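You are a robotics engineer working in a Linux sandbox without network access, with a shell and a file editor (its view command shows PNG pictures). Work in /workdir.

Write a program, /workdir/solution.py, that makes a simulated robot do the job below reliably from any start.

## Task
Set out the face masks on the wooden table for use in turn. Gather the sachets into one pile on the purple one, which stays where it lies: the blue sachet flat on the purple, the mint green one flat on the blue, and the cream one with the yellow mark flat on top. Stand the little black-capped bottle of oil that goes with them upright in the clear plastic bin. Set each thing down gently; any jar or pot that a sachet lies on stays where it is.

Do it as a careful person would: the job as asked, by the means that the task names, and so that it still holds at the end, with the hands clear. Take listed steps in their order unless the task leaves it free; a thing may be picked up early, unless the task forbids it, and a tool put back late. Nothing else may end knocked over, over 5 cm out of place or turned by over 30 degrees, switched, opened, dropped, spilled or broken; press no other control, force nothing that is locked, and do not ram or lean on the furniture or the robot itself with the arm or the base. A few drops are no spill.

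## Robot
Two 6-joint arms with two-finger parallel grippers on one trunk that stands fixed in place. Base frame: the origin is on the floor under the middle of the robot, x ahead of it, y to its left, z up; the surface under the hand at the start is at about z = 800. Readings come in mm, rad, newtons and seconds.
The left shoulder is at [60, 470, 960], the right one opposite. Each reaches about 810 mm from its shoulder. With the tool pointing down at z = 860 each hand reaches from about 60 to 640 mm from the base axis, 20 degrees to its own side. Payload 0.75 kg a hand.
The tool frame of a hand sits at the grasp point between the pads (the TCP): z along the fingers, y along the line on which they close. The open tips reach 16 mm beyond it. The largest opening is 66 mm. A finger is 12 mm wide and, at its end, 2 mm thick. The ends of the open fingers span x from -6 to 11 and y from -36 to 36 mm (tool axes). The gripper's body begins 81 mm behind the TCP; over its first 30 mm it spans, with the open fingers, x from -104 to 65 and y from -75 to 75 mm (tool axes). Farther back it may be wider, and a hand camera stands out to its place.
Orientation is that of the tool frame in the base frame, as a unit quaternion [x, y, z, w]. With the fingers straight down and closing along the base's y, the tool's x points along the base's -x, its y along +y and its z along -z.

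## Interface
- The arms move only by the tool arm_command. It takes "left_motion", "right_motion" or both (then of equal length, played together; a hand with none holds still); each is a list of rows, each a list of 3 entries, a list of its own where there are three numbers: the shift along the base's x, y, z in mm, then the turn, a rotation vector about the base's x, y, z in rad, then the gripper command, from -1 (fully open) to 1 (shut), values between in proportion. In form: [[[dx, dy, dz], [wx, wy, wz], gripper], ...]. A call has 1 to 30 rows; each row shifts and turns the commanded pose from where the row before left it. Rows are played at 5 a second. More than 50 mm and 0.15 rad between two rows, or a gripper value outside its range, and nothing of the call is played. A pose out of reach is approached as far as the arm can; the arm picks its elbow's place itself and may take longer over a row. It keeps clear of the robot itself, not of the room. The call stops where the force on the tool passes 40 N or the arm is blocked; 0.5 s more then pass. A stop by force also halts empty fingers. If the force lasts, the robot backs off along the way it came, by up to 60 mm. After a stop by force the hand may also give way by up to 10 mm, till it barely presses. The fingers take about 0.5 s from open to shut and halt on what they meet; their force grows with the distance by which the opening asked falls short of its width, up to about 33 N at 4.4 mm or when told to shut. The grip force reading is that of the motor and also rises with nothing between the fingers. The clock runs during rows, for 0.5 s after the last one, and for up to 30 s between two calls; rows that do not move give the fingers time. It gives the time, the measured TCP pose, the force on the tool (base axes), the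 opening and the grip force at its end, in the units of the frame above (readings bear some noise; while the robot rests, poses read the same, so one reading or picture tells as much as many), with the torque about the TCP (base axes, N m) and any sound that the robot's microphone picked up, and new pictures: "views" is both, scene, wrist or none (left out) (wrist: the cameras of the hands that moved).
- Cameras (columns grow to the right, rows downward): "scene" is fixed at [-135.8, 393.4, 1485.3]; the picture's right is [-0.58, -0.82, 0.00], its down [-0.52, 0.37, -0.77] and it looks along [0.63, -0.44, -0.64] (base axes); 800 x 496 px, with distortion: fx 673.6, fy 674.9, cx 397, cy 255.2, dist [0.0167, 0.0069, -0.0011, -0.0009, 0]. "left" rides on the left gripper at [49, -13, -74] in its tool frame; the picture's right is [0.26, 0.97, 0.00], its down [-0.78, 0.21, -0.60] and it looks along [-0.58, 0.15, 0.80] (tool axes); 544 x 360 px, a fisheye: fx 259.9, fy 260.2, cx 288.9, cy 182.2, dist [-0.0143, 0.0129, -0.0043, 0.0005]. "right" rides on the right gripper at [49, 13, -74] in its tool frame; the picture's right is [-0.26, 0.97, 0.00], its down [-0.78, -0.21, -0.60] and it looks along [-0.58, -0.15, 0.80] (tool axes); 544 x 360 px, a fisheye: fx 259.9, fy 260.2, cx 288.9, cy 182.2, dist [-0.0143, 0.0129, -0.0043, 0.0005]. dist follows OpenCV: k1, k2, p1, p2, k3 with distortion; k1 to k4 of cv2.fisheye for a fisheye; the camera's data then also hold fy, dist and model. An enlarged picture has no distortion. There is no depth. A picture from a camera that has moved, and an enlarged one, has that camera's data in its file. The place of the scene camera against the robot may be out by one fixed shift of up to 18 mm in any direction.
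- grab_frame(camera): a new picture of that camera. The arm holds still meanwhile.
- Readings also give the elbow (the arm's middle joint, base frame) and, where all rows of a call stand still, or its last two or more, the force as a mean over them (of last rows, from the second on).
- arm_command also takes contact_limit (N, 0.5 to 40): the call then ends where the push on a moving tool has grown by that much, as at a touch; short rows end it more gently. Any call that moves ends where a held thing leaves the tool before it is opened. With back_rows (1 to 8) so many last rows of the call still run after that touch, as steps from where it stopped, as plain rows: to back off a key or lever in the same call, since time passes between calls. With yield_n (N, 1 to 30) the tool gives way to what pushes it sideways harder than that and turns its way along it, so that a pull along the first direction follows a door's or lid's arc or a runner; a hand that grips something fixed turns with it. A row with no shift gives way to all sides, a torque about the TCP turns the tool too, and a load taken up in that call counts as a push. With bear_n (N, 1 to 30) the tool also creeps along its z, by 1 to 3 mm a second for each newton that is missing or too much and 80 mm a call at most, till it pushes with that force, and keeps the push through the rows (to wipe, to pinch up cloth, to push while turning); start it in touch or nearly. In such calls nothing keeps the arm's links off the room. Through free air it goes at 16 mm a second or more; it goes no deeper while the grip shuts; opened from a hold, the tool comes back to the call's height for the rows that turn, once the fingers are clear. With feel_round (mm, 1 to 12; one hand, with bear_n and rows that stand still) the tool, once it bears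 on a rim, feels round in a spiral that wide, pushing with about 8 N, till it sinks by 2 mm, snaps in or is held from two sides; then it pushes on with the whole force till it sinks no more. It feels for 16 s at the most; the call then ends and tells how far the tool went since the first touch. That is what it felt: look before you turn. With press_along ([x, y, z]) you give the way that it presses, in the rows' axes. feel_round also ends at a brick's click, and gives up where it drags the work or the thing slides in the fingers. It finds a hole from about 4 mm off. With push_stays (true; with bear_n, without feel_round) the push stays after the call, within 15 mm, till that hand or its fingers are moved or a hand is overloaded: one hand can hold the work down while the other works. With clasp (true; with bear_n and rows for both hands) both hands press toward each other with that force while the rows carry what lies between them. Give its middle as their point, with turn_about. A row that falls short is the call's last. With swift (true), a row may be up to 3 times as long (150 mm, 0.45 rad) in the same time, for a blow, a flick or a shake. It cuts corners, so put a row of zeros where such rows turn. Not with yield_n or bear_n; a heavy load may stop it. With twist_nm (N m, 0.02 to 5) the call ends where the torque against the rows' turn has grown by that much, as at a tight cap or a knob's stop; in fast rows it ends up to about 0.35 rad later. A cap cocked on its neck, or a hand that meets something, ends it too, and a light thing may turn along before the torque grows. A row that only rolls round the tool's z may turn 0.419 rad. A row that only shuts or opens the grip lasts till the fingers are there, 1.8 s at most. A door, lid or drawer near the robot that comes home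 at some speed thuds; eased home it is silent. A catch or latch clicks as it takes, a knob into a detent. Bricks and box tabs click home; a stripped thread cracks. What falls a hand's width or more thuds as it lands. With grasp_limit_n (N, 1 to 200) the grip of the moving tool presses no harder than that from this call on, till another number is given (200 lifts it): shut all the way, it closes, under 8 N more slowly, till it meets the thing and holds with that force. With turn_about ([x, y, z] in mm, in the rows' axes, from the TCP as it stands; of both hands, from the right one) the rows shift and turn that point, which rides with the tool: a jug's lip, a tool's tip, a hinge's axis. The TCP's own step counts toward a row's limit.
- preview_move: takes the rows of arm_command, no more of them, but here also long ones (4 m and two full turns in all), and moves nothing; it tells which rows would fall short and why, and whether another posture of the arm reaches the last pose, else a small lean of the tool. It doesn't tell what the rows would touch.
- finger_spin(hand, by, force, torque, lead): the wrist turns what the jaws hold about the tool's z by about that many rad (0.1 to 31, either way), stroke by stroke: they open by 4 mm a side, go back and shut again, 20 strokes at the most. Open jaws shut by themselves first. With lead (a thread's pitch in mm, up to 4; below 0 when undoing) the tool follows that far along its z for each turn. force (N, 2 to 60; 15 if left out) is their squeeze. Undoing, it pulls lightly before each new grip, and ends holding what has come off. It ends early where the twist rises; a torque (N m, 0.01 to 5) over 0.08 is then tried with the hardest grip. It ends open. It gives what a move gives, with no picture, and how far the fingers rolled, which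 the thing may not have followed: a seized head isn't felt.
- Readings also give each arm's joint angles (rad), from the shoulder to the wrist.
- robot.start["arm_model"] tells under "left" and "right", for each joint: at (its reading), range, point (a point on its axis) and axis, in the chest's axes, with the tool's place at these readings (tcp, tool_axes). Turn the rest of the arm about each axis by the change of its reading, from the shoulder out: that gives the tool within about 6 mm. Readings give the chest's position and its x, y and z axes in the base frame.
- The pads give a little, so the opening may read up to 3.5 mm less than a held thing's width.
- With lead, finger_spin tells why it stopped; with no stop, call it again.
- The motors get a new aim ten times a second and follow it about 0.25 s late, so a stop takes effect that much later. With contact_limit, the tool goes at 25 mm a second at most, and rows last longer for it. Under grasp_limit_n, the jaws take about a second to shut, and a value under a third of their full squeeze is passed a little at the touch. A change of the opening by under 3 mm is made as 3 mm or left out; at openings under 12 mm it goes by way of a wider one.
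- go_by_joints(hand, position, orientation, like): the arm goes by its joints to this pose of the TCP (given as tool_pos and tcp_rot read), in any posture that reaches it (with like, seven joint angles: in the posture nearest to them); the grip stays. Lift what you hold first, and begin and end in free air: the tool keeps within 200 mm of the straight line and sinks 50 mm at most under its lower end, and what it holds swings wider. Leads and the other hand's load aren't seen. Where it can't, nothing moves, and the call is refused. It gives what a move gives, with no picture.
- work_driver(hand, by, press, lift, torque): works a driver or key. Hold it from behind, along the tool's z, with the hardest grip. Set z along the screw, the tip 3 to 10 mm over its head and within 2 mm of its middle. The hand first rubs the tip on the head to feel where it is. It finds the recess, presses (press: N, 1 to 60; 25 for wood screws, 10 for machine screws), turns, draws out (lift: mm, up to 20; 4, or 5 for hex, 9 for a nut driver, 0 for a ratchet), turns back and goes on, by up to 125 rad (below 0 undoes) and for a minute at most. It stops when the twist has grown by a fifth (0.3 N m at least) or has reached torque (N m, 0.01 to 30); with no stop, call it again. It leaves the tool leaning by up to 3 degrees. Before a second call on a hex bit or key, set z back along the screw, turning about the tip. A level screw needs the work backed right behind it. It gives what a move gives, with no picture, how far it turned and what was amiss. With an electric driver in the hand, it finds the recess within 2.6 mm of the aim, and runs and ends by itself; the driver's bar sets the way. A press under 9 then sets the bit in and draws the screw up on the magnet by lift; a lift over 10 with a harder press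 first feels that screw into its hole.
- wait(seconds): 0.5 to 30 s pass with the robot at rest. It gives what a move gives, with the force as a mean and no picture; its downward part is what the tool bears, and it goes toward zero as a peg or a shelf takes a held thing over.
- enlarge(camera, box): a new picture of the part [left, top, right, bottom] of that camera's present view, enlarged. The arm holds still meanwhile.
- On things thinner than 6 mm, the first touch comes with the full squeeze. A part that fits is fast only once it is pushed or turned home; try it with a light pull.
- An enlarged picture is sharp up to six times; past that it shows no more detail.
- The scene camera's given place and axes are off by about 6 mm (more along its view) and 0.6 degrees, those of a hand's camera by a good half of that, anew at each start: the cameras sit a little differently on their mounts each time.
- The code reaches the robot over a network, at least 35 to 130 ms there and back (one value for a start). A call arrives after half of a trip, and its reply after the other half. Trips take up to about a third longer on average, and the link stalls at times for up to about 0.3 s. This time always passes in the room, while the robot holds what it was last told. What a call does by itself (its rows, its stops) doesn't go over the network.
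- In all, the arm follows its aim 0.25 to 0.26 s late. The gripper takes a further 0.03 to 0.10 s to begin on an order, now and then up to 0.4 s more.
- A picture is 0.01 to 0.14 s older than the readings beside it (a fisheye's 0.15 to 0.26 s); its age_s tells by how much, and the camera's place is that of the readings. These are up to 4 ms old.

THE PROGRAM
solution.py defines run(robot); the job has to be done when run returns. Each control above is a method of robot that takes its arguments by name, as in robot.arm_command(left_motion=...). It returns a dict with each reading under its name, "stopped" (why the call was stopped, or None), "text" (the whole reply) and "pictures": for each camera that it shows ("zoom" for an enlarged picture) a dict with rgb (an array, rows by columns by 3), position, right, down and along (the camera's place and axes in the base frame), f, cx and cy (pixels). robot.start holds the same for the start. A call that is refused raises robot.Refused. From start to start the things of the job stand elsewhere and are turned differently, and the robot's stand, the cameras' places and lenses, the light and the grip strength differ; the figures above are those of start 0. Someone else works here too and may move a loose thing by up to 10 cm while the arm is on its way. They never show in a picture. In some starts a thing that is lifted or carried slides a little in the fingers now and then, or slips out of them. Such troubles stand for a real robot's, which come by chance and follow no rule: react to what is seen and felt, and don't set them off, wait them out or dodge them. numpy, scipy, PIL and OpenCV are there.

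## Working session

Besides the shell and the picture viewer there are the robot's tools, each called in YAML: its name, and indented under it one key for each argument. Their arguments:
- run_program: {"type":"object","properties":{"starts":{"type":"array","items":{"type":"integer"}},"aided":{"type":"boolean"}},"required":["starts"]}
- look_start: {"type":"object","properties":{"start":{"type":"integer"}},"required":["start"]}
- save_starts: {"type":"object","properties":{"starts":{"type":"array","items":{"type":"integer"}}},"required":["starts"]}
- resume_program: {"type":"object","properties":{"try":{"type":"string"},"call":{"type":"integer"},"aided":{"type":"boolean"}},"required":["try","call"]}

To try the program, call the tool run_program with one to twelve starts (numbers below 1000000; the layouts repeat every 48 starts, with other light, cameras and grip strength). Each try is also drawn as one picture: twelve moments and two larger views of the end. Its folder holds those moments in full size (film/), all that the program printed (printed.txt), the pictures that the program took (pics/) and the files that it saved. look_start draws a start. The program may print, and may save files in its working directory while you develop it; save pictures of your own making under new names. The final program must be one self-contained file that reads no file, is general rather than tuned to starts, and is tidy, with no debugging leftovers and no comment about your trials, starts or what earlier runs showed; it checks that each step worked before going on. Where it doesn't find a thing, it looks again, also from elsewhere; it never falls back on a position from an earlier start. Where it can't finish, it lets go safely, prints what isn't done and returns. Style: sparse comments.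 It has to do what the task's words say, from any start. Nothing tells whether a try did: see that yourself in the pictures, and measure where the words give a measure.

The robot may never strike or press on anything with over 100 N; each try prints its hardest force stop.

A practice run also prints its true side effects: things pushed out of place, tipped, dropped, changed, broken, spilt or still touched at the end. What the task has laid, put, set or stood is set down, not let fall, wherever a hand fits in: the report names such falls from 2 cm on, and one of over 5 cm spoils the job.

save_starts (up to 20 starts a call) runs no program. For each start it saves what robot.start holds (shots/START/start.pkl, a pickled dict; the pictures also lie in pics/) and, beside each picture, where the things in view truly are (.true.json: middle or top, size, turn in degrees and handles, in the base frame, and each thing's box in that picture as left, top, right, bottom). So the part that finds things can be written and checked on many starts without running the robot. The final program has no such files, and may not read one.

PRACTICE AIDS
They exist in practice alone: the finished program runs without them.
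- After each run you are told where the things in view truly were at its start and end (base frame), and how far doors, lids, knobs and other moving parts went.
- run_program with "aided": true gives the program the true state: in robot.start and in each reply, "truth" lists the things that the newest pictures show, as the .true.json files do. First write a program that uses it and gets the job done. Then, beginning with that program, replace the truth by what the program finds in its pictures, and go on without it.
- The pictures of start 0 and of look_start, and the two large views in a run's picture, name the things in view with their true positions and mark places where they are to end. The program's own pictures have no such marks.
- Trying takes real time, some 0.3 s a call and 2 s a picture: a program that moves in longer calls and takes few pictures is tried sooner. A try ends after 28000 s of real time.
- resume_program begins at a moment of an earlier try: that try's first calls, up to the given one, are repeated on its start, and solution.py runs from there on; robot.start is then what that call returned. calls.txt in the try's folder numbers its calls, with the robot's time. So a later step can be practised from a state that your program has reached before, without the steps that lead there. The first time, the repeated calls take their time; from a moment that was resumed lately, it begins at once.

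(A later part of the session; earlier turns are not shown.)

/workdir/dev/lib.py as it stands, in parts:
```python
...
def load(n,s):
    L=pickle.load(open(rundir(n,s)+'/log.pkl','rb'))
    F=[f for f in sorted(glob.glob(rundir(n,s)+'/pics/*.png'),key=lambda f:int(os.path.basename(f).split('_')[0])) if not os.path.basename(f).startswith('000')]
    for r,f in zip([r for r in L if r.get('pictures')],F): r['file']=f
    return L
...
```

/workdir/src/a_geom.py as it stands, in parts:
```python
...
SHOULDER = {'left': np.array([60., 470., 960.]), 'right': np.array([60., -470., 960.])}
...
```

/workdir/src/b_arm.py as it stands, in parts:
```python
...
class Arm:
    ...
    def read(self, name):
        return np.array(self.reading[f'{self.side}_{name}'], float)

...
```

```bash
cd /workdir; cat src/e_job.py; cat dev/spy.py dev/hook.py dev/mk.sh
```

```text
# ---------------------------------------------------------------- the job

OVERVIEW = ((400, 220), (570, 170), (420, -10), (380, -150), (510, -170))
WIDER = ((300, 80), (640, 20), (330, 340), (560, 350), (330, -280), (720, 200), (450, 480), (470, -320))
TRIES = 4
NEAT, PILED = 11., 45.


class Job:
    def __init__(self, robot):
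        self.world, self.shots, self.hints, self.stands, self.piled = World(), [], {}, {}, ['purple']
        self.arms = {side: Arm(robot, side) for side in SHOULDER}
        self.out, self.load, self.failures = set(SHOULDER), None, (Trouble, robot.Refused)

    def solids(self, without=None):
        world = self.world
        solids = [PLATFORM] + [stand for name, stand in self.stands.items() if name != without]
        for name, place in world.sachets.items():
            if name != without and (name not in self.piled or without == 'bottle'):
                solids += [Solid(place, SACHET, 8.), stand_under(place)]
        if 'bottle' in world.known and without != 'bottle':
            solids.append(cylinder(world['bottle'], BOTTLE_RADIUS, BOTTLE_HEIGHT))
        if 'bin' in world.known:
            solids.append(Solid(world['bin'], BIN, 16., without == 'bottle'))
        return solids

    def park(self, side):
        rest = waypoint([290, 540 * OUTWARD[side], 1090], 15 * DEG * OUTWARD[side], 80 * DEG, 66)
        self.arms[side].swing(inverse(side, *poses(Hold(side, 0), rest))[0], 66, self.solids())
        self.out.discard(side)

    def use(self, side):
        for other in self.out - {side}:
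            self.park(other)
        self.out.add(side)
        return self.arms[side]

    def begin(self, hold, point):
        """Brings an empty hand to the raised first point of a way."""
        arm = self.use(hold.side)
        arm.swing(arm.solve(hold, point[None])[0], point[5], self.solids())
        return arm

    def convey(self, point):
        """Brings the laden hand to a raised point."""
        hold = self.load.hold
        arm = self.arms[hold.side]
        arm.slack[:] = 0
        if not arm.anchored:
            arm.anchor()
        arm.go(hold, carry(hold, arm.point(hold), np.r_[point[:5], 0], self.solids())[1], 20)
        if not arm.holds():
            raise Trouble(f'the {hold.side} hand has lost what it held')
        return arm

    # ---- looking

    def identify(self, shot, name):
        """Looks for a sachet all over a picture."""
        low = name in self.piled
        heights = TABLE + SACHET[2] + np.array([2 * SACHET[2] * self.piled.index(name)] if low else STAND_HEIGHTS)
        doubt, slack = [30, 30, .5 if low else 20, .4], shot.slack
        for score, place in search_sachet(shot, name, heights, self.world.sachets):
            if score < .25:
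                return
            self.hints[name] = max(self.hints.get(name, (0,)), (score, *place[:3]))
            trial = self.world.copy()
            trial.put(name, place, doubt)
            fitting = trial.update(shot, list(trial.sachets))[name]
            sure = score > .45 and abs(trial[name][2] - place[2]) < 10 and shot.bounds(name, trial.sachets, fitting, not low)
            shot.slack = slack
            shot.calibrate(self.world[shot.side])
            if sure:
                self.world.put(name, trial[name], doubt)
                return

    def forget(self, name):
        self.hints[name] = (.3, *self.world[name][:3])
        self.world.known.discard(name)

    def look(self, arm, watch=None, seek=(), doubtful=False):
        """Takes a picture into the estimate. A watched sachet may have shifted, and is forgotten if it is gone."""
        shot = arm.shoot()
        shot.calibrate(self.world[arm.side])
        if isinstance(self.load, Grasp):
            point = arm.point(self.load.hold)
            blank(shot.clear, shot.pixels(sheet_points(self.load, point[None], droop(point[4:5]))), 12)
        self.world.aim(shot)
        for name in seek:
            if name not in self.world.known:
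                self.identify(shot, name)
        worlds = [self.world]
        if watch in self.world.known:
            worlds.append(self.world.copy())
            worlds[1].put(watch, self.world[watch], [15, 15, 3, .2])
        fits, first = [], shot.slack
        for world in worlds:
            shot.slack = first
            shot.calibrate(world[arm.side])
            fits.append((len(world.update(shot, list(world.sachets)).get(watch, ())), shot.slack))
        moved = fits[-1][0] > 1.15 * fits[0][0] + 6
        self.world, (count, shot.slack) = worlds[moved], fits[moved]
        shot.calibrate(self.world[arm.side])
        arm.offsets, arm.slack = self.world[arm.side][:6], shot.slack[:3].copy()
        self.shots.append(shot)
        if watch in self.world.known and not doubtful and shot.denies(watch, self.world.sachets):
            self.forget(watch)
        shown = shot.shows(placed(self.world[watch], EDGE), self.world.sachets, watch).sum() if watch in self.world.known else np.inf
        return count > max(12, .4 * shown)

    def view(self, target, distance=340., choice=0, **options):
        """Looks at a point with the handiest camera, or with the laden hand's from somewhere above."""
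        if self.load:
            hold = self.load.hold
            here = self.arms[hold.side].point(hold)
            spot = target[:2] + (60 * level(2.4 * choice) - 40 * level(here[3]))[:2]
            return self.look(self.convey(within_reach(hold, np.r_[spot, here[2:]])), **options)
        views = [(cost + 3 * (side not in self.out), side, joints)
                 for side in SHOULDER for cost, side, joints in viewpoints(side, np.array(target, float), distance)]
        if not views:
            return False
        _, side, joints = sorted(views, key=lambda view: view[0])[choice % len(views)]
        arm = self.use(side)
        arm.swing(joints - arm.offsets, 66, self.solids())
        return self.look(arm, **options)

    def recent(self, count):
        for shot in self.shots[-count:]:
            shot.calibrate(self.world[shot.side])
        return self.shots[-count:]

    def find_sachet(self, name):
        spots = iter(OVERVIEW + WIDER)
        for attempt in range(18):
            if name in self.world.known:
                return
            hint = self.hints.pop(name, None)
            if hint and attempt % 4 < 3:
                self.view(hint[1:], 380, 3 * (attempt % 4) + attempt // 4, seek=[name])
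            else:
                self.view([*next(spots, OVERVIEW[0]), TABLE + 30], 400, seek=[name])
        if name not in self.world.known:
            raise Trouble(f'the {name} sachet is not to be seen')

    def check_sachet(self, name):
        if name in self.world.known and not self.view(self.world[name][:3], 300, watch=name):
            self.forget(name)
        self.find_sachet(name)

    def find_bottle(self):
        """Looks round where the bottle last stood, then farther, till two views agree."""
        last, found = self.world['bottle'], [self.world['bottle']]
        for attempt in range(12):
            spot = found[-1][:2] + 70 * (attempt > 1) * level(2.4 * attempt)[:2]
            self.view([*spot, TABLE + 70], 300, attempt)
            score, place = search_bottle(self.recent(1), self.world.sachets, around(last, 130 if attempt < 6 else 400))
            if score > .62:
                if min(norm(place - other) for other in found) < 10:
                    self.world.put_beside('bottle', place)
                    return
                found.append(place)
        raise Trouble('the bottle is not to be seen standing')

    def find_bin(self):
        """Looks at the bin from three places at a time till it shows twice in the same place."""
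        for attempt in range(4):
            for step, offset in enumerate(([0, 0, 0], [45, 45, 0], [0, -60, 0])):
                self.view(self.world['bin'][:3] + offset, 300, 2 * attempt + step)
            last, place = self.world['bin'], search_bin(self.recent(3), self.world.sachets, around(self.world['bin'], 140))[1]
            self.world.put_beside('bin', place)
            if norm((place - last)[:2]) < 14 and abs(wrap(place[3] - last[3], np.pi)) < 8 * DEG:
                return
        raise Trouble('the bin is not to be made out')

    def survey(self):
        self.use('left')
        for spot in OVERVIEW:
            self.view([*spot, TABLE + 30], 400, seek=ORDER)
        for name in ORDER:
            with suppress(Trouble):
                self.find_sachet(name)
        shots = self.recent(len(self.shots))
        self.world.put_beside('bottle', search_bottle(shots, self.world.sachets)[1])
        self.world.put_beside('bin', search_bin(shots, self.world.sachets)[1])

    # ---- the sachets

    def pile(self, count):
        """Where the lowest `count` sachets take the next: between the middles of the first and the last."""
        first, last = self.world[self.piled[0]], self.world[self.piled[count - 1]]
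        return np.r_[(first[:2] + last[:2]) / 2, TABLE + SACHET[2] * (2 * count - 1), first[3]]

    def pick(self, name, grasp):
        def way():
            return grasp_way(grasp, self.world[name])

        arm, hold = self.begin(grasp.hold, way()[0]), grasp.hold
        arm.learn_empty_grip()
        for step in range(3):
            if not self.look(arm, watch=name, doubtful=step == 2) and step < 2:
                self.forget(name)
                raise Trouble(f'the {name} sachet is not where it was')
            arm.go(hold, way()[step:step + 2], 12 if step < 2 else 8, exact=step > 0)
        lift = way()[5:]
        self.stands.setdefault(name, stand_under(self.world[name]))
        self.forget(name)
        arm.go(hold, way()[3:6], 4)
        arm.grip(0)
        arm.pause()
        if not arm.holds():
            raise Trouble(f'the fingers missed the {name} sachet')
        self.load, lift[0, 5] = grasp, 0
        arm.go(hold, lift)

    def lay(self, name, lay):
        def way():
            return lay_way(grasp, lay, self.pile(len(self.piled)))[0]

        grasp, beneath = self.load, self.piled[-1]
        arm, hold = self.convey(way()[0]), grasp.hold
        for step in range(2):
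            self.look(arm, watch=beneath, doubtful=beneath != 'purple')
            if beneath not in self.world.known:
                raise Trouble('the pile is not where it was')
            arm.go(hold, way()[1:] if step else way()[:2], 8 if step else 12, exact=True)
        away, pile = release_way(hold, way()[-1]), self.pile(len(self.piled))
        self.load = None
        self.piled.append(name)
        self.world.put(name, pile + [0, 0, 2 * SACHET[2], lay.turn - grasp.angle], [12, 12, 1, .15])
        arm.go(hold, away[:2], 6)
        arm.go(hold, away[1:3], 5)
        arm.go(hold, away[2:], 15)

    def square(self, name):
        """Nudges the top sachet by its overhanging edge till it lies neatly."""
        def situation():
            return self.world[name], self.pile(len(self.piled) - 1), [self.world[other] for other in self.piled[:-1]]

        for pushes in range(5):
            self.check_sachet(name)
            place, goal, beneath = situation()
            miss = norm((place - goal)[:2])
            push = plan_push(place, goal, beneath, self.solids()) if miss > NEAT and pushes < (2 if miss < 20 else 4) else None
            if push is None:
                break
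            arm = self.begin(push.hold, push_way(push, *situation())[0][0])
            for step in range(2):
                self.look(arm, watch=name, doubtful=True)
                way = push_way(push, *situation())[0]
                arm.go(push.hold, way[1:4] if step else way[:2], 3 if step else 10, exact=not step)
            self.world.put(name, push_way(push, *situation())[1], [8, 8, 1, .1])
            arm.go(push.hold, way[3:], 8)
        if miss > PILED:
            raise Trouble(f'the {name} sachet lies {miss:.0f} mm off the pile')

    def stack(self, name):
        if name not in self.piled:
            self.find_sachet(self.piled[-1])
            pile = self.pile(len(self.piled))
            if self.load:
                lay = plan_lay(self.load, pile, self.solids())
            else:
                self.find_sachet(name)
                place, solids = self.world[name], self.solids(name)
                grasp, lay = plan_sachet(place, pile, solids, solids + [stand_under(place)])
                self.pick(name, grasp)
            self.lay(name, lay)
        self.square(name)

    # ---- the bottle

    def bin_floor(self):
        return self.world['bin'] + [0, 0, BIN_FLOOR - BIN[2], 0]

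    def take_bottle(self, reach):
        arm, hold = self.begin(reach.hold, bottle_way(reach, self.world['bottle'], True)[0]), reach.hold
        for step in range(2):
            self.look(arm)
            score, place = search_bottle(self.recent(1), self.world.sachets, around(self.world['bottle'], 20))
            if score < .6:
                raise Trouble('the bottle is not where it was')
            self.world.put_beside('bottle', place)
            arm.go(hold, bottle_way(reach, place, True)[step:step + 2], 8, exact=True)
        arm.grip(2 * BOTTLE_RADIUS + 6)
        arm.grip(0)
        arm.pause()
        if not 2 * BOTTLE_RADIUS - 4.5 < arm.read('width') < 2 * BOTTLE_RADIUS + 3:
            arm.grip(58, 6)
            raise Trouble('the fingers are not well round the bottle')
        self.load = reach
        arm.go(hold, closed(bottle_way(reach, place)[::-1]), 10)

    def put_bottle(self, goal, offsets):
        """Sets the bottle down by touch, as it may have slid in the fingers."""
        hold, reach = self.load.hold, plan_put(self.load, goal, offsets, self.solids('bottle'))
        way = closed(bottle_way(reach, goal))
        arm = self.convey(way[0])
        self.look(arm)
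        if offsets is IN_THE_BIN and not self.bin_checked:
            self.bin_checked = True
            if norm((search_bin(self.recent(1), self.world.sachets, around(goal, 140))[1] - goal)[:2]) > 16:
                self.find_bin()
                return self.put_bottle(self.bin_floor(), offsets)
        arm.go(hold, [way[0], way[1], shifted(way[2], 66 * UP)], 8)
        if arm.lower(hold, way[2]) > 58 or not arm.holds():
            raise Trouble('the bottle found no footing')
        self.world.put_beside('bottle', np.r_[placed(goal, reach.offset)[:2], TABLE, 0])
        self.load = None
        arm.release()

    def stand_bottle(self):
        self.bin_checked = False
        self.find_bin()
        if self.load:
            self.put_bottle(self.bin_floor(), IN_THE_BIN)
        for _ in range(3):
            self.find_bottle()
            foot, goal, solids = self.world['bottle'], self.bin_floor(), self.solids('bottle')
            if rim_distance((foot - goal)[:3] @ about(2, goal[3]), BIN, 16) < -BOTTLE_RADIUS:
                return
            cost, reach = plan_bottle(foot, goal, IN_THE_BIN, solids)
            ways = [(cost, reach, goal, IN_THE_BIN)]
            if cost > 22:
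                spots = bare_table(self.recent(len(self.shots)), self.world.sachets)
                ways.append((*plan_relay(foot, goal, spots, solids), ON_THE_SPOT))
            _, reach, goal, offsets = min(ways, key=lambda way: way[0])
            if reach is None:
                raise Trouble('there is no way to take the bottle to the bin')
            self.take_bottle(reach)
            self.put_bottle(goal, offsets)
        raise Trouble('the bottle has not come to stand in the bin')

    # ---- setbacks

    def back_off(self):
        for side in self.out:
            arm = self.arms[side]
            if self.load and self.load.hold.side == side and not arm.holds():
                self.load = None
            tcp, axes = arm.true_pose()
            height = carry_height(self.load) if isinstance(self.load, Grasp) else TABLE + 190
            if tcp[2] < height - 20:
                with suppress(*self.failures):
                    if not self.load:
                        arm.grip(max(arm.opening, 14))
                        arm.shift(-70 * axes[:, 2], 6)
                    arm.shift((height + 15 - arm.true_pose()[0][2]) * UP, 10)

    def let_go(self):
        """Sets down what is held: the bottle where it stood, a sachet over the pile."""
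        hold = self.load.hold
        arm, home = self.arms[hold.side], self.world['purple' if isinstance(self.load, Grasp) else 'bottle']
        with suppress(*self.failures):
            self.convey(within_reach(hold, np.r_[home[:2], arm.point(hold)[2:]]))
        with suppress(*self.failures):
            here = arm.point(hold)
            arm.lower(hold, shifted(here, (TABLE + 15 - here[2]) * UP))
        self.load = None
        with suppress(*self.failures):
            arm.release()

    def attempt(self, step, *arguments):
        """Tries a step a few times, and tells whether it was done."""
        for _ in range(TRIES):
            try:
                step(*arguments)
                return True
            except self.failures as trouble:
                print('Setback:', trouble)
                self.back_off()
        if self.load:
            self.let_go()
        return False

    def do(self):
        """Returns what is left undone."""
        undone, ready = [], self.attempt(self.survey)
        for name in ORDER[1:]:
            if undone or not (ready and self.attempt(self.stack, name)):
                undone.append(f'the {name} sachet is not on the pile')
        if not (ready and self.attempt(self.stand_bottle)):
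            undone.append('the bottle does not stand in the bin')
        for side in list(self.out):
            self.attempt(self.park, side)
        return undone


def run(robot):
    undone = Job(robot).do()
    print('Not done: ' + '; '.join(undone) if undone else 'Done: the sachets are piled and the bottle stands in the bin.')


def _spy():
    S=type('S',(),{})()
    def wrapm(cls,name,before=None,after=None):
        f=getattr(cls,name)
        def g(self,*a,**k):
            if before: before(self,*a,**k)
            r=f(self,*a,**k)
            if after: after(self,r,*a,**k)
            return r
        setattr(cls,name,g)
    def look(self,r,arm,**kw):
        w=self.world
        TAP.mark('look',side=arm.side,kw=dict(kw),ok=bool(r),mean=w.mean.copy(),known=set(w.known),slack=self.shots[-1].slack,spread=w.spread.copy())
        if kw.get('watch') and not r and not kw.get('doubtful'): print('<%s?%d>'%(kw['watch'][:2],TAP.n),end='')
    wrapm(Job,'look',after=look)
    wrapm(Job,'survey',after=lambda self,r: print('views',len(self.shots),end=''))
    def pick(self,name,g):
        print('\n'+name[:2],'%s%s f%d p%d'%(g.hold.side[0],'u' if g.hold.roll*OUTWARD[g.hold.side]<0 else 'd',round(g.angle/DEG)%180,round(g.pitch/DEG)),end=' ')
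        TAP.mark('pick',name=name,grasp=tuple(g[1:]))
    wrapm(Job,'pick',pick)
    def lay(self,name,l):
        S.h=self.world['purple'][3]+l.turn; S.g=self.load; S.yaw=S.h-self.load.angle; S.first=True
        print('>%+d p%d/%d s%d'%(round(wrap(S.h)/DEG),round(l.pitch/DEG),round(l.hang/DEG),l.slide),end=' ')
    wrapm(Job,'lay',lay)
    def check(self,r,name):
        e=((self.world[name]-self.pile(len(self.piled)-1))[:3]@about(2,S.h))[:2]; tw=wrap(self.world[name][3]-S.yaw,np.pi)/DEG
        print('(%d %d t%d)'%(*e.round(),round(tw)),end=' ')
        if S.first: TAP.mark('laid',name=name,e=e,tw=tw,angle=S.g.angle,side=S.g.hold.side,roll=S.g.hold.roll)
        S.first=False
    wrapm(Job,'check_sachet',after=check)
    wrapm(Job,'take_bottle',lambda self,r: print('\nbottle %s p%d'%(r.hold.side[0],round(r.pitch/DEG)),end=' '),lambda self,_,r: print('w%.1f'%self.arms[r.hold.side].read('width'),end=' '))
    wrapm(Arm,'lower',after=lambda self,r,*a: print('w%.1f dz%.0f'%(self.read('width'),r),end=' '))
    wrapm(Job,'back_off',lambda self: print('@%d'%TAP.n,end=' '))
_spy()


import pickle as _pk, time as _time, traceback as _tb
class _Tap:
    def __init__(s, robot):
        s._r = robot; s.start = robot.start; s.Refused = robot.Refused; s.log = []; s.n = 0; s.truth = robot.start.get('truth')
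    def mark(s, tag, **kw): s.log.append(dict(call='mark', tag=tag, n=s.n, **kw))
    def __getattr__(s, name):
        f = getattr(s._r, name)
        def call(**kw):
            r = f(**kw); s.n += 1
            d = {k: v for k, v in r.items() if k != 'pictures'}
            d['pictures'] = {c: {k: v for k, v in p.items() if k != 'rgb'} for c, p in (r.get('pictures') or {}).items()}
            d.update(call=name, kw=kw, n=s.n); s.log.append(d)
            if r.get('truth'): s.truth = r['truth']
            return r
        return call
_run = run
def run(robot):
    global TAP
    np.set_printoptions(suppress=True, precision=2, linewidth=200)
    TAP = _Tap(robot); TAP.mark('start', **{k: v for k, v in robot.start.items() if k not in ('pictures', 'arm_model', 'text')})
    try: _run(TAP)
    except Trouble as e: print('TROUBLE',TAP.n,e)
    except Exception: print(_tb.format_exc()[-900:])
    finally: _pk.dump(TAP.log, open('log.pkl', 'wb'))
#!/bin/bash
cd /workdir; cat src/[a-y]_*.py "$@" dev/hook.py > solution.py; python -m py_compile solution.py
```

```bash
cd /workdir; cat dev/lib.py dev/calls.py dev/seepics.py; ls runs | tail -12; cat runs/022_*/printed.txt
```

```text
import glob,json,pickle,time,os,sys
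for f in sorted(glob.glob('/workdir/src/[a-y]_*.py')): exec(compile(open(f).read(),f,'exec'))
np.set_printoptions(suppress=True,precision=2,linewidth=170)
def name_truth(T):
    o={}; S=sorted({(tuple(t['centre']),t['yaw']) for t in T if t['name']=='face mask sachet' and 'centre' in t and 'yaw' in t})
    for c,y in S:
        n='blue' if c[2]>880 else 'purple' if c[2]<820 else 'mint' if 'cream' in o else 'cream'
        o[n]=np.array([c[0],c[1],c[2]+.5,np.radians(y+90)])
    for t in T:
        if 'centre' not in t: continue
        if t['name']=='oil dropper bottle': o['bottle']=np.array([*t['centre'],0.])
        if t['name']=='clear organiser bin': o['bin']=np.array([*t['centre'],np.radians(t['yaw']+90)])
    return o
def truth(s):
    T=[]
    for c in ['scene','left','right']: T+=[t for t in json.load(open(f'/workdir/shots/{s%48}/pics/000_{c}.true.json'))['things'] if 'centre' in t]
    return name_truth(T)
def start(s): return pickle.load(open(f'/workdir/shots/{s}/start.pkl','rb'))
def show(ims,name,cols=2,scale=1,gain=1):
    ims=[np.clip(i.astype(float)*gain,0,255).astype(np.uint8) for i in ims]
    ims=[np.dstack([i]*3) if i.ndim==2 else i for i in ims]
    H=max(i.shape[0] for i in ims); W=max(i.shape[1] for i in ims)
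    ims=[cv2.copyMakeBorder(i,0,H-i.shape[0],0,W-i.shape[1],cv2.BORDER_CONSTANT) for i in ims]
    while len(ims)%cols: ims.append(ims[0]*0)
    im=np.vstack([np.hstack(ims[i:i+cols]) for i in range(0,len(ims),cols)])
    if scale!=1: im=cv2.resize(im,None,fx=scale,fy=scale,interpolation=cv2.INTER_AREA)
    cv2.imwrite(f'/workdir/view/{name}.png',im[:,:,::-1])
def rundir(n,s): return f'/workdir/runs/{int(n):03d}_start{s}'
def load(n,s):
    L=pickle.load(open(rundir(n,s)+'/log.pkl','rb'))
    F=[f for f in sorted(glob.glob(rundir(n,s)+'/pics/*.png'),key=lambda f:int(os.path.basename(f).split('_')[0])) if not os.path.basename(f).startswith('000')]
    for r,f in zip([r for r in L if r.get('pictures')],F): r['file']=f
    return L
def pic(n,s,rec,key=None):
    key=key or list(rec['pictures'])[0]
    c=dict(rec['pictures'][key]); c['rgb']=cv2.imread(rec['file'])[:,:,::-1].copy(); return c
class FakeArm(Arm):
    def __init__(s,side,reading): s.side=side; s.reading=reading
def shots_of(n,s):
    L=load(n,s); out=[]; last=None
    for i,r in enumerate(L):
        if 'left_tool_pos' in r: last=r
        if r['call'] in('grab_frame','enlarge'):
            nx=L[i+1] if i+1<len(L) and L[i+1]['call']=='mark' else {}
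            out.append((r,last,nx))
    return out
def scatter(series,title='',W=520,H=340,xl=None,yl=None):
    im=np.full((H,W,3),255,np.uint8); A=np.concatenate([np.array(p,float).reshape(-1,2) for p,c in series])
    xl=xl or (A[:,0].min(),A[:,0].max()+1e-9); yl=yl or (A[:,1].min(),A[:,1].max()+1e-9)
    f=lambda x,y:(int(40+(x-xl[0])/(xl[1]-xl[0])*(W-50)),int(H-20-(y-yl[0])/(yl[1]-yl[0])*(H-40)))
    for t in np.linspace(0,1,6):
        x=xl[0]+t*(xl[1]-xl[0]); y=yl[0]+t*(yl[1]-yl[0])
        cv2.line(im,f(x,yl[0]),f(x,yl[1]),(225,)*3); cv2.line(im,f(xl[0],y),f(xl[1],y),(225,)*3)
        cv2.putText(im,'%.3g'%x,(f(x,0)[0]-14,H-5),0,.38,(0,0,0)); cv2.putText(im,'%.3g'%y,(1,f(0,y)[1]+4),0,.38,(0,0,0))
    for p,c in series:
        for x,y in np.array(p,float).reshape(-1,2): cv2.circle(im,f(x,y),2,c,-1)
    cv2.putText(im,title,(45,14),0,.5,(0,0,0)); return im
def why(hold,way,solids):
    way=refine(way,20,.15); j,span=inverse(hold.side,*poses(hold,way))
    elbow,wrist,axes=links(hold.side,j); tcp=wrist+HAND*axes[...,2]
    finger=FINGER+np.multiply.outer(way[:,5]/2,[0,1,0])[:,None]
    fingers=np.concatenate([finger,finger*[1,-1,1]],1)@np.swapaxes(axes,1,2)+tcp[:,None]; body=BODY[hold.side]@np.swapaxes(axes,1,2)+tcp[:,None]
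    m=np.minimum(j-LOW,HIGH-j).min(0)
    return 'jump %.2f span %d q5 %.2f lim %.2f(j%d) table %d body %d fing %d arm %d'%(np.abs(np.diff(j,axis=0)).max() if len(j)>1 else 0,span.max(),j[:,4].min(),m.min(),m.argmin(),body[...,2].min()-TABLE,clearance(body,solids),clearance(fingers,solids),clearance(np.linspace(wrist,elbow,8)-40*UP,solids))
def scene(s,n='blue'):
    W=truth(s); i=ORDER.index(n)
    base=[PLATFORM,cylinder(W['bottle'],16,83),Solid(W['bin'],BIN,15.)]+[Solid(W[k],SACHET,8.) for k in ORDER[i+1:]]
    st={k:cylinder(W[k],37,W[k][2]-802.5) for k in ORDER[1:]}
    return W,base+[v for k,v in st.items() if k!=n],base+list(st.values())
def replay(n,s):
    job=Job.__new__(Job); job.world,job.shots,job.hints,job.stands,job.piled=World(),[],{},{},['purple']
    for r,last,nx in shots_of(n,s):
        sd=list(r['pictures'])[0]; arm=FakeArm(sd,last); arm.shoot=lambda: Shot(pic(n,s,r),arm)
        job.look(arm,seek=ORDER if len(job.shots)<7 else ())
        yield job,job.shots[-1],r
exec(open('/workdir/dev/lib.py').read())
n,s,a,b=map(int,sys.argv[1:5]); sd=sys.argv[5]
for r in load(n,s):
    if a<=r['n']<=b and sd+'_tool_pos' in r:
        M=r['kw'].get(sd+'_motion',[]); R=Rotation.from_quat(r[sd+'_tcp_rot']).as_matrix()
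        print(r['n'],r['call'][:4],len(M),'t%.1f'%r['time'],np.round(r[sd+'_tool_pos']),'p%d'%np.degrees(np.arcsin(-R[2,2])),'F',np.round(r[sd+'_ft_force']),'w',r[sd+'_width'],r[sd+'_finger_force'],np.round(np.sum([x[0] for x in M],0)) if M else '',(r['stopped'] or '')[:70],*[l[:90] for l in r['text'].split('\n') if 'sound' in l or 'hear' in l])
exec(open('/workdir/dev/lib.py').read())
def shot_at(n,s,L,i):
    r=L[i]; last=[q for q in L[:i] if 'left_tool_pos' in q][-1]; side=list(r['pictures'])[0]
    sh=Shot(pic(n,s,r),FakeArm(side,last)); mk=[q for q in L[i:i+3] if q['call']=='mark' and q['tag']=='look']
    w=World()
    if mk: w.mean=mk[0]['mean'].copy(); w.known=set(mk[0]['known']); w.spread=mk[0]['spread'].copy(); sh.slack=mk[0]['slack']
    sh.calibrate(w[side]); return sh,w
def drawn_on(sh,w,label=''):
    im=sh.camera['rgb'].astype(float); im=np.clip(im*115/im[im.sum(2)>20].mean(),0,255).astype(np.uint8).copy()
    for k,p in w.sachets.items():
        for u in sh.pixels(placed(p,EDGE)): cv2.circle(im,tuple(int(round(v)) for v in np.clip(u,-99,999)),1,{'purple':(255,0,255),'blue':(0,0,255),'mint':(0,255,0),'cream':(255,128,0)}[k],-1)
    cv2.putText(im,label,(5,20),0,.7,(255,255,0),2); return im
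if __name__=='__main__':
    n,s=int(sys.argv[1]),int(sys.argv[2]); L=load(n,s); want=[int(a) for a in sys.argv[3:]]
    I=[i for i,r in enumerate(L) if r.get('file') and list(r['pictures'])[0] in SHOULDER]; print([L[i]['n'] for i in I])
    show([drawn_on(*shot_at(n,s,L,i),str(L[i]['n'])) for i in I if L[i]['n'] in want],'a',cols=3,scale=.9)
021_start23
021_start24
021_start30
021_start33
021_start39
021_start60
022_start10
022_start14
022_start2
022_start22
022_start29
022_start43
views 5
bl ld f0 p20 >-51 p57/57 s0 (-2 12 t10) (-1 1 t6) 
mi lu f144 p20 >-71 p38/40 s0 (-5 27 t28) (-2 26 t26) (7 12 t23) 
cr lu f90 p20 >-61 p38/40 s0 (-8 -15 t-14) (-6 -9 t-13) 
bottle l p60 w30.2 w30.2 dz37 Setback: it found no way there; nothing moved
@193 
bottle r p72 w30.7 w30.7 dz-3 Done: the sachets are piled and the bottle stands in the bin.
views 6
bl ld f0 p20 >-61 p57/57 s0 (21 1 t1) 
mi lu f90 p20 >-71 p47/48 s0 <mi?89>(-4 37 t38) (4 11 t38) (3 14 t38) 
cr lu f90 p20 >-11 p57/57 s0 (-2 -2 t1) 
bottle r p60 w29.4 w29.1 dz4 Done: the sachets are piled and the bottle stands in the bin.
views 5
bl lu f102 p20 >-39 p57/57 s0 (21 -7 t8) (6 1 t-2) 
mi lu f90 p20 >-89 p57/57 s0 (4 -8 t-11) 
cr lu f90 p20 >-89 p57/57 s0 (-1 -12 t-12) (-2 -10 t-12) 
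bottle r p72 w30.9 w30.7 dz-0 Done: the sachets are piled and the bottle stands in the bin.
views 7
bl ld f144 p20 >+2 p38/40 s0 (2 17 t-4) (7 10 t4) 
mi lu f90 p20 >-58 p57/57 s20 (8 -12 t-9) (8 -11 t-8) (8 -9 t-7) 
cr lu f90 p20 <cr?127>Setback: the cream sachet is not where it was
@127 
cr lu f90 p20 <cr?133>Setback: the cream sachet is not where it was
@133 
cr lu f90 p20 <cr?139>Setback: the cream sachet is not where it was
@139 
cr lu f90 p20 <cr?145>Setback: the cream sachet is not where it was
@145 
bottle r p85 w31.0 w31.0 dz-4 Not done: the cream sachet is not on the pile
views 5
bl ru f78 p20 >+34 p38/40 s45 (1 -24 t-24) 
mi lu f90 p24 >-66 p38/40 s0 (0 -21 t-17) (1 -14 t-21) (1 -14 t-21) 
cr lu f90 p20 >-66 p38/40 s0 (-4 -7 t-6) 
bottle r p60 w30.0 w30.0 dz25 Done: the sachets are piled and the bottle stands in the bin.
views 5
bl lu f102 p20 >+0 p47/48 s0 (5 -4 t6) 
mi lu f102 p20 >+0 p47/48 s0 Setback: the left hand has lost what it held
@68 Setback: there is no way to take the sachet to the pile
@71 Setback: there is no way to take the sachet to the pile
@71 Setback: there is no way to take the sachet to the pile
@71 
bottle l p85 w30.4 w30.4 dz-2 
bottle r p60 w30.2 w30.2 dz59 Setback: the bottle found no footing
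@126 Setback: it found no way there; nothing moved
@127 w30.2 dz2 Not done: the mint sachet is not on the pile; the cream sachet is not on the pile
```

View /workdir/runs/022_start14/film.png

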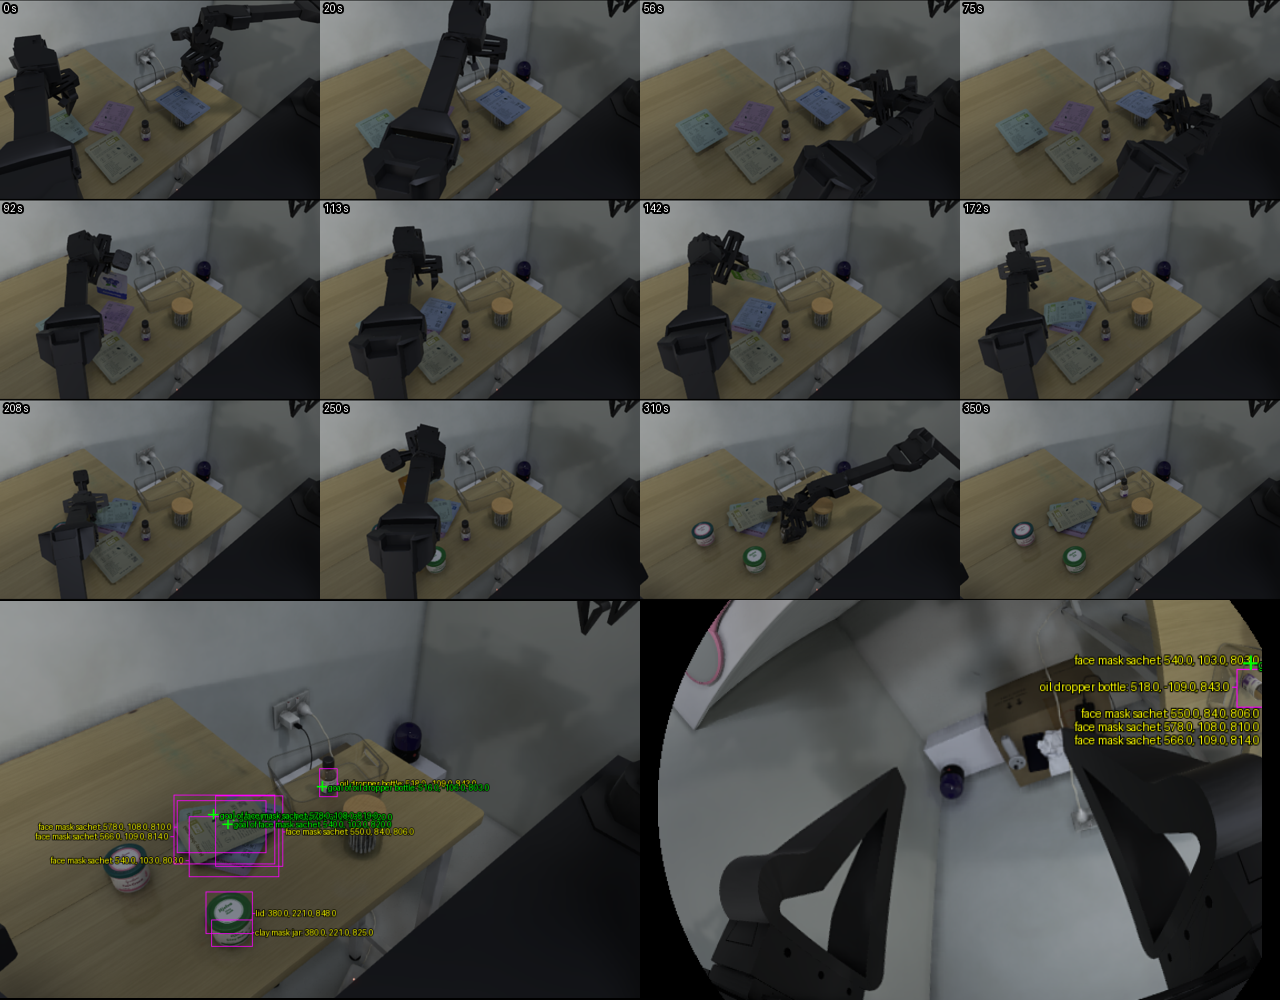

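```bash
cd /workdir; export OMP_NUM_THREADS=1 OPENBLAS_NUM_THREADS=1; python dev/calls.py 22 14 58 92 left; python dev/seepics.py 22 14 77 79 80 81 82 83 84 85 89; ls runs/022_start14/film
```

```text
59 arm_ 15 t119.6 [ 582.  397. 1012.] p16 F [3. 0. 5.] w 46.9 0.1 [ 74. 227.  -4.] 
60 wait 0 t120.7 [ 582.  397. 1012.] p16 F [1. 0. 4.] w 46.9 0.1  
62 arm_ 7 t123.2 [589. 380. 946.] p15 F [2. 3. 5.] w 46.9 0.0 [  5. -18. -67.] 
63 wait 0 t124.3 [589. 379. 946.] p15 F [2. 2. 4.] w 46.9 0.1  
65 arm_ 6 t126.5 [590. 373. 888.] p15 F [3. 2. 4.] w 46.9 0.1 [  3.  -8. -58.] 
66 wait 0 t127.6 [590. 372. 887.] p15 F [2. 2. 4.] w 46.9 0.0  
68 arm_ 4 t129.4 [590. 344. 886.] p15 F [22.  4. -8.] w 46.9 0.2 [  2. -30.  20.] 
69 arm_ 1 t130.3 [591. 341. 887.] p15 F [21.  4. -7.] w 46.9 0.0 [ 0. -1.  1.] 
70 arm_ 5 t131.9 [591. 346. 901.] p15 F [15.  1. -7.] w 14.1 0.3 [-1.  7. 16.] 
71 arm_ 4 t133.5 [591. 346. 902.] p15 F [15.  2. -0.] w 0.8 29.4 [0. 0. 0.] 
72 wait 0 t134.6 [591. 346. 903.] p15 F [14.  1. -0.] w 0.8 28.7  
73 arm_ 18 t138.8 [ 548.  323. 1042.] p67 F [ 1.  0. -8.] w 0.8 28.4 [-49. -25. 139.] 
74 arm_ 12 t141.9 [ 564.  115. 1034.] p48 F [-6.  4.  0.] w 0.8 29.0 [  19. -208.  -23.] 
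75 wait 0 t143.0 [ 565.  114. 1034.] p47 F [0. 1. 2.] w 0.8 28.4  
77 arm_ 6 t145.2 [562. 114. 973.] p48 F [ 3. -1.  6.] w 0.8 28.3 [  1.   2. -67.] 
78 arm_ 1 t146.0 [565. 114. 974.] p47 F [-20.   8.  -3.] w 0.8 28.2 [ 4. -1.  6.] 
79 arm_ 1 t146.8 [565. 115. 972.] p48 F [19. -9.  2.] w 0.8 28.6 [-4.  4. 13.] 
80 wait 0 t147.9 [565. 116. 972.] p48 F [18. -9.  0.] w 0.8 28.0  
82 arm_ 22 t153.3 [550. 156. 856.] p45 F [ 2. -2.  6.] w 0.8 28.2 [ -12.   38. -137.] 
83 arm_ 1 t154.1 [553. 155. 858.] p45 F [-14.   5.   4.] w 0.8 28.1 [ 5. -3.  7.] 
84 arm_ 2 t155.6 [553. 150. 861.] p45 F [-14.   6.   2.] w 14.2 0.0 [-1. -7.  4.] 
85 arm_ 4 t157.0 [547. 166. 864.] p45 F [16. -7. -6.] w 14.2 0.0 [-5. 20. 19.] 
86 arm_ 11 t159.9 [ 538.  187. 1011.] p46 F [-0. -0. -7.] w 14.2 0.0 [-14.  22. 151.] 
87 arm_ 10 t162.5 [ 518.  161. 1018.] p79 F [-20.  13.  -9.] w 65.9 0.0 [-21. -27. -12.] 
88 wait 0 t163.6 [ 518.  162. 1019.] p79 F [-20.  14.  -8.] w 65.9 0.1  
90 arm_ 9 t166.5 [ 447.  210. 1059.] p68 F [13. -8.  6.] w 65.9 0.1 [-72.  52.  49.] 
91 wait 0 t167.6 [ 447.  211. 1059.] p68 F [ 13. -10.   5.] w 65.9 0.1  
[6, 9, 12, 16, 19, 23, 29, 32, 35, 44, 49, 58, 61, 64, 67, 76, 81, 89, 92, 95, 98, 104, 107, 111, 116, 119, 122, 127, 135, 139, 148, 152, 155, 158, 161, 164, 168, 178, 187]
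00_0s.png
01_20s.png
02_56s.png
03_75s.png
04_92s.png
05_113s.png
06_142s.png
07_172s.png
08_208s.png
09_250s.png
10_310s.png
11_350s.png
```

```bash
cd /workdir; export OMP_NUM_THREADS=1 OPENBLAS_NUM_THREADS=1; python dev/seepics.py 22 14 64 67 76 81 89 92 135 139 148
```

```text
[6, 9, 12, 16, 19, 23, 29, 32, 35, 44, 49, 58, 61, 64, 67, 76, 81, 89, 92, 95, 98, 104, 107, 111, 116, 119, 122, 127, 135, 139, 148, 152, 155, 158, 161, 164, 168, 178, 187]
```

View /workdir/view/a.png

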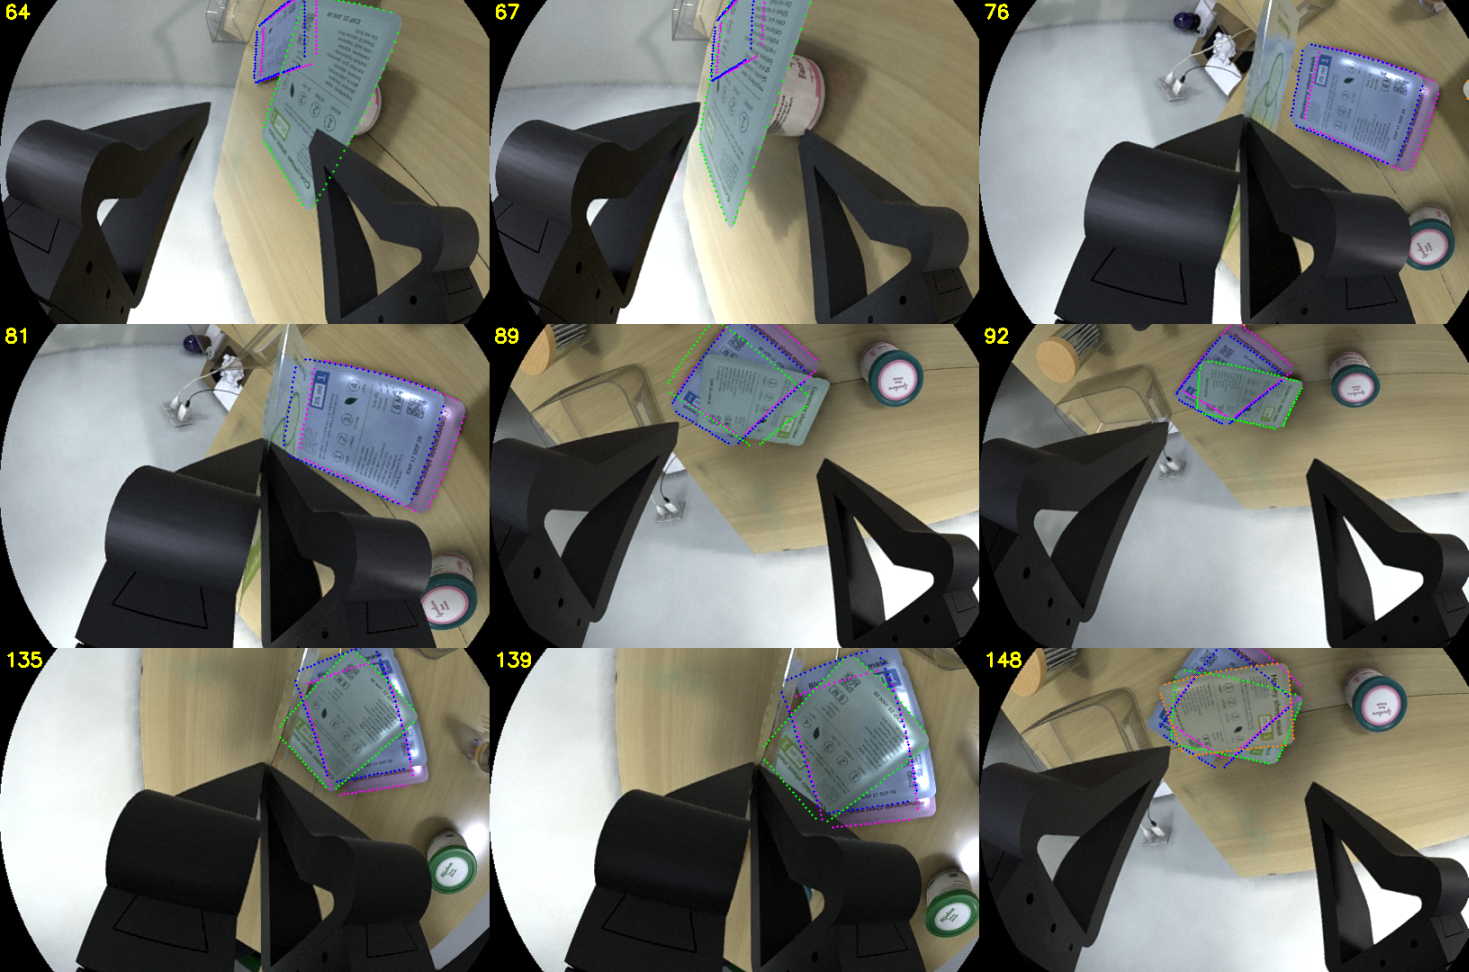

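```bash
cd /workdir; python - <<'E'
import cv2,numpy as np
a=cv2.imread('runs/022_start14/film/06_142s.png'); b=cv2.imread('runs/022_start14/film/04_92s.png'); print(a.shape)
c=np.hstack([cv2.resize(np.clip(x[60:360,130:480]*1.7,0,255).astype(np.uint8),None,fx=1.7,fy=1.7) for x in (a,b)])
cv2.imwrite('view/a.png',c)
E
```

```text
(400, 640, 3)
```

View /workdir/view/a.png

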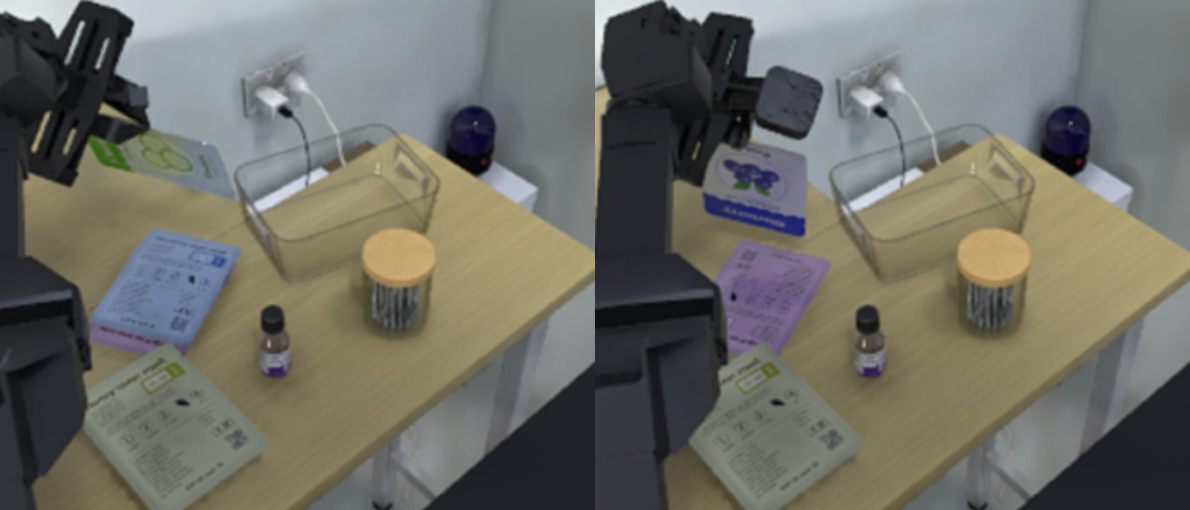

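```bash
cd /workdir; export OMP_NUM_THREADS=1 OPENBLAS_NUM_THREADS=1; cp -r src dev/src_022; python - <<'E'
exec(open('/workdir/dev/lib.py').read())
import glob
for d in sorted(glob.glob('runs/02[0-2]_*')+glob.glob('runs/019_*')):
    n,s=d.split('/')[1].split('_start'); L=load(n,s); out=[]
    for i,r in enumerate(L):
        if r['call']=='wait':
            for sd in SHOULDER:
                prev=[q for q in L[:i] if q['call']=='arm_command' and sd+'_motion' in q['kw']]
                if prev and prev[-1] is L[i-1] and len(prev[-1]['kw'][sd+'_motion'])==4 and prev[-1]['kw'][sd+'_motion'][-1][2]==1 and prev[-1]['kw'][sd+'_motion'][0][2]<1:
                    out.append('%s %.1f/%.1f %.1f'%(sd[0],prev[-1][sd+'_width'],r[sd+'_width'],r[sd+'_finger_force']))
    print(n,s,' | '.join(out))
E
```

```text
019 21 l 0.0/0.0 25.3 | l 0.9/0.7 31.8 | l 1.5/1.5 4.3 | l 1.3/1.1 13.1
019 29 r 0.0/0.0 24.5 | r 1.5/1.5 7.4 | l 0.0/0.0 23.9 | l 1.7/1.7 17.4 | l 0.6/1.7 13.1
020 10 
020 12 r 30.8/30.8 22.7
020 14 
020 2 r 27.1/26.9 33.1
020 43 
020 6 l 30.1/30.1 32.6
021 12 r 30.8/30.8 22.7
021 20 r 30.9/30.9 33.2
021 23 r 31.1/31.1 26.9
021 24 r 30.4/30.4 20.4
021 30 r 31.1/31.1 32.5
021 33 r 30.8/30.8 31.5
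021 39 r 31.0/31.0 22.3
021 60 r 30.8/30.8 18.5
022 10 l 0.0/0.0 25.9 | l 1.4/1.4 33.0 | l 1.4/1.4 32.8 | l 0.3/0.3 33.2 | l 30.2/30.2 32.2 | r 30.7/30.7 31.5
022 14 l 0.0/0.0 25.5 | l 1.5/1.5 30.2 | l 0.8/0.8 28.7 | l 0.8/0.8 32.4 | r 29.4/29.4 32.7
022 2 l 0.0/0.0 25.8 | l 0.8/0.8 33.4 | l 1.5/1.5 32.9 | l 0.4/0.2 33.1 | r 30.9/30.9 31.9
022 22 l 0.0/0.0 25.6 | l 1.6/1.3 33.4 | l 0.1/0.3 33.2 | r 31.0/31.0 32.3
022 29 r 0.0/0.0 25.6 | r 1.1/0.6 32.9 | l 0.0/0.0 24.3 | l 0.2/0.4 33.1 | l 0.0/0.0 26.1 | l 0.8/0.8 32.9 | r 30.7/30.7 32.9
022 43 l 0.0/0.0 20.0 | l 0.8/0.6 26.0 | l 0.8/0.8 21.5 | l 30.4/30.4 25.5 | r 30.2/30.2 24.9
```

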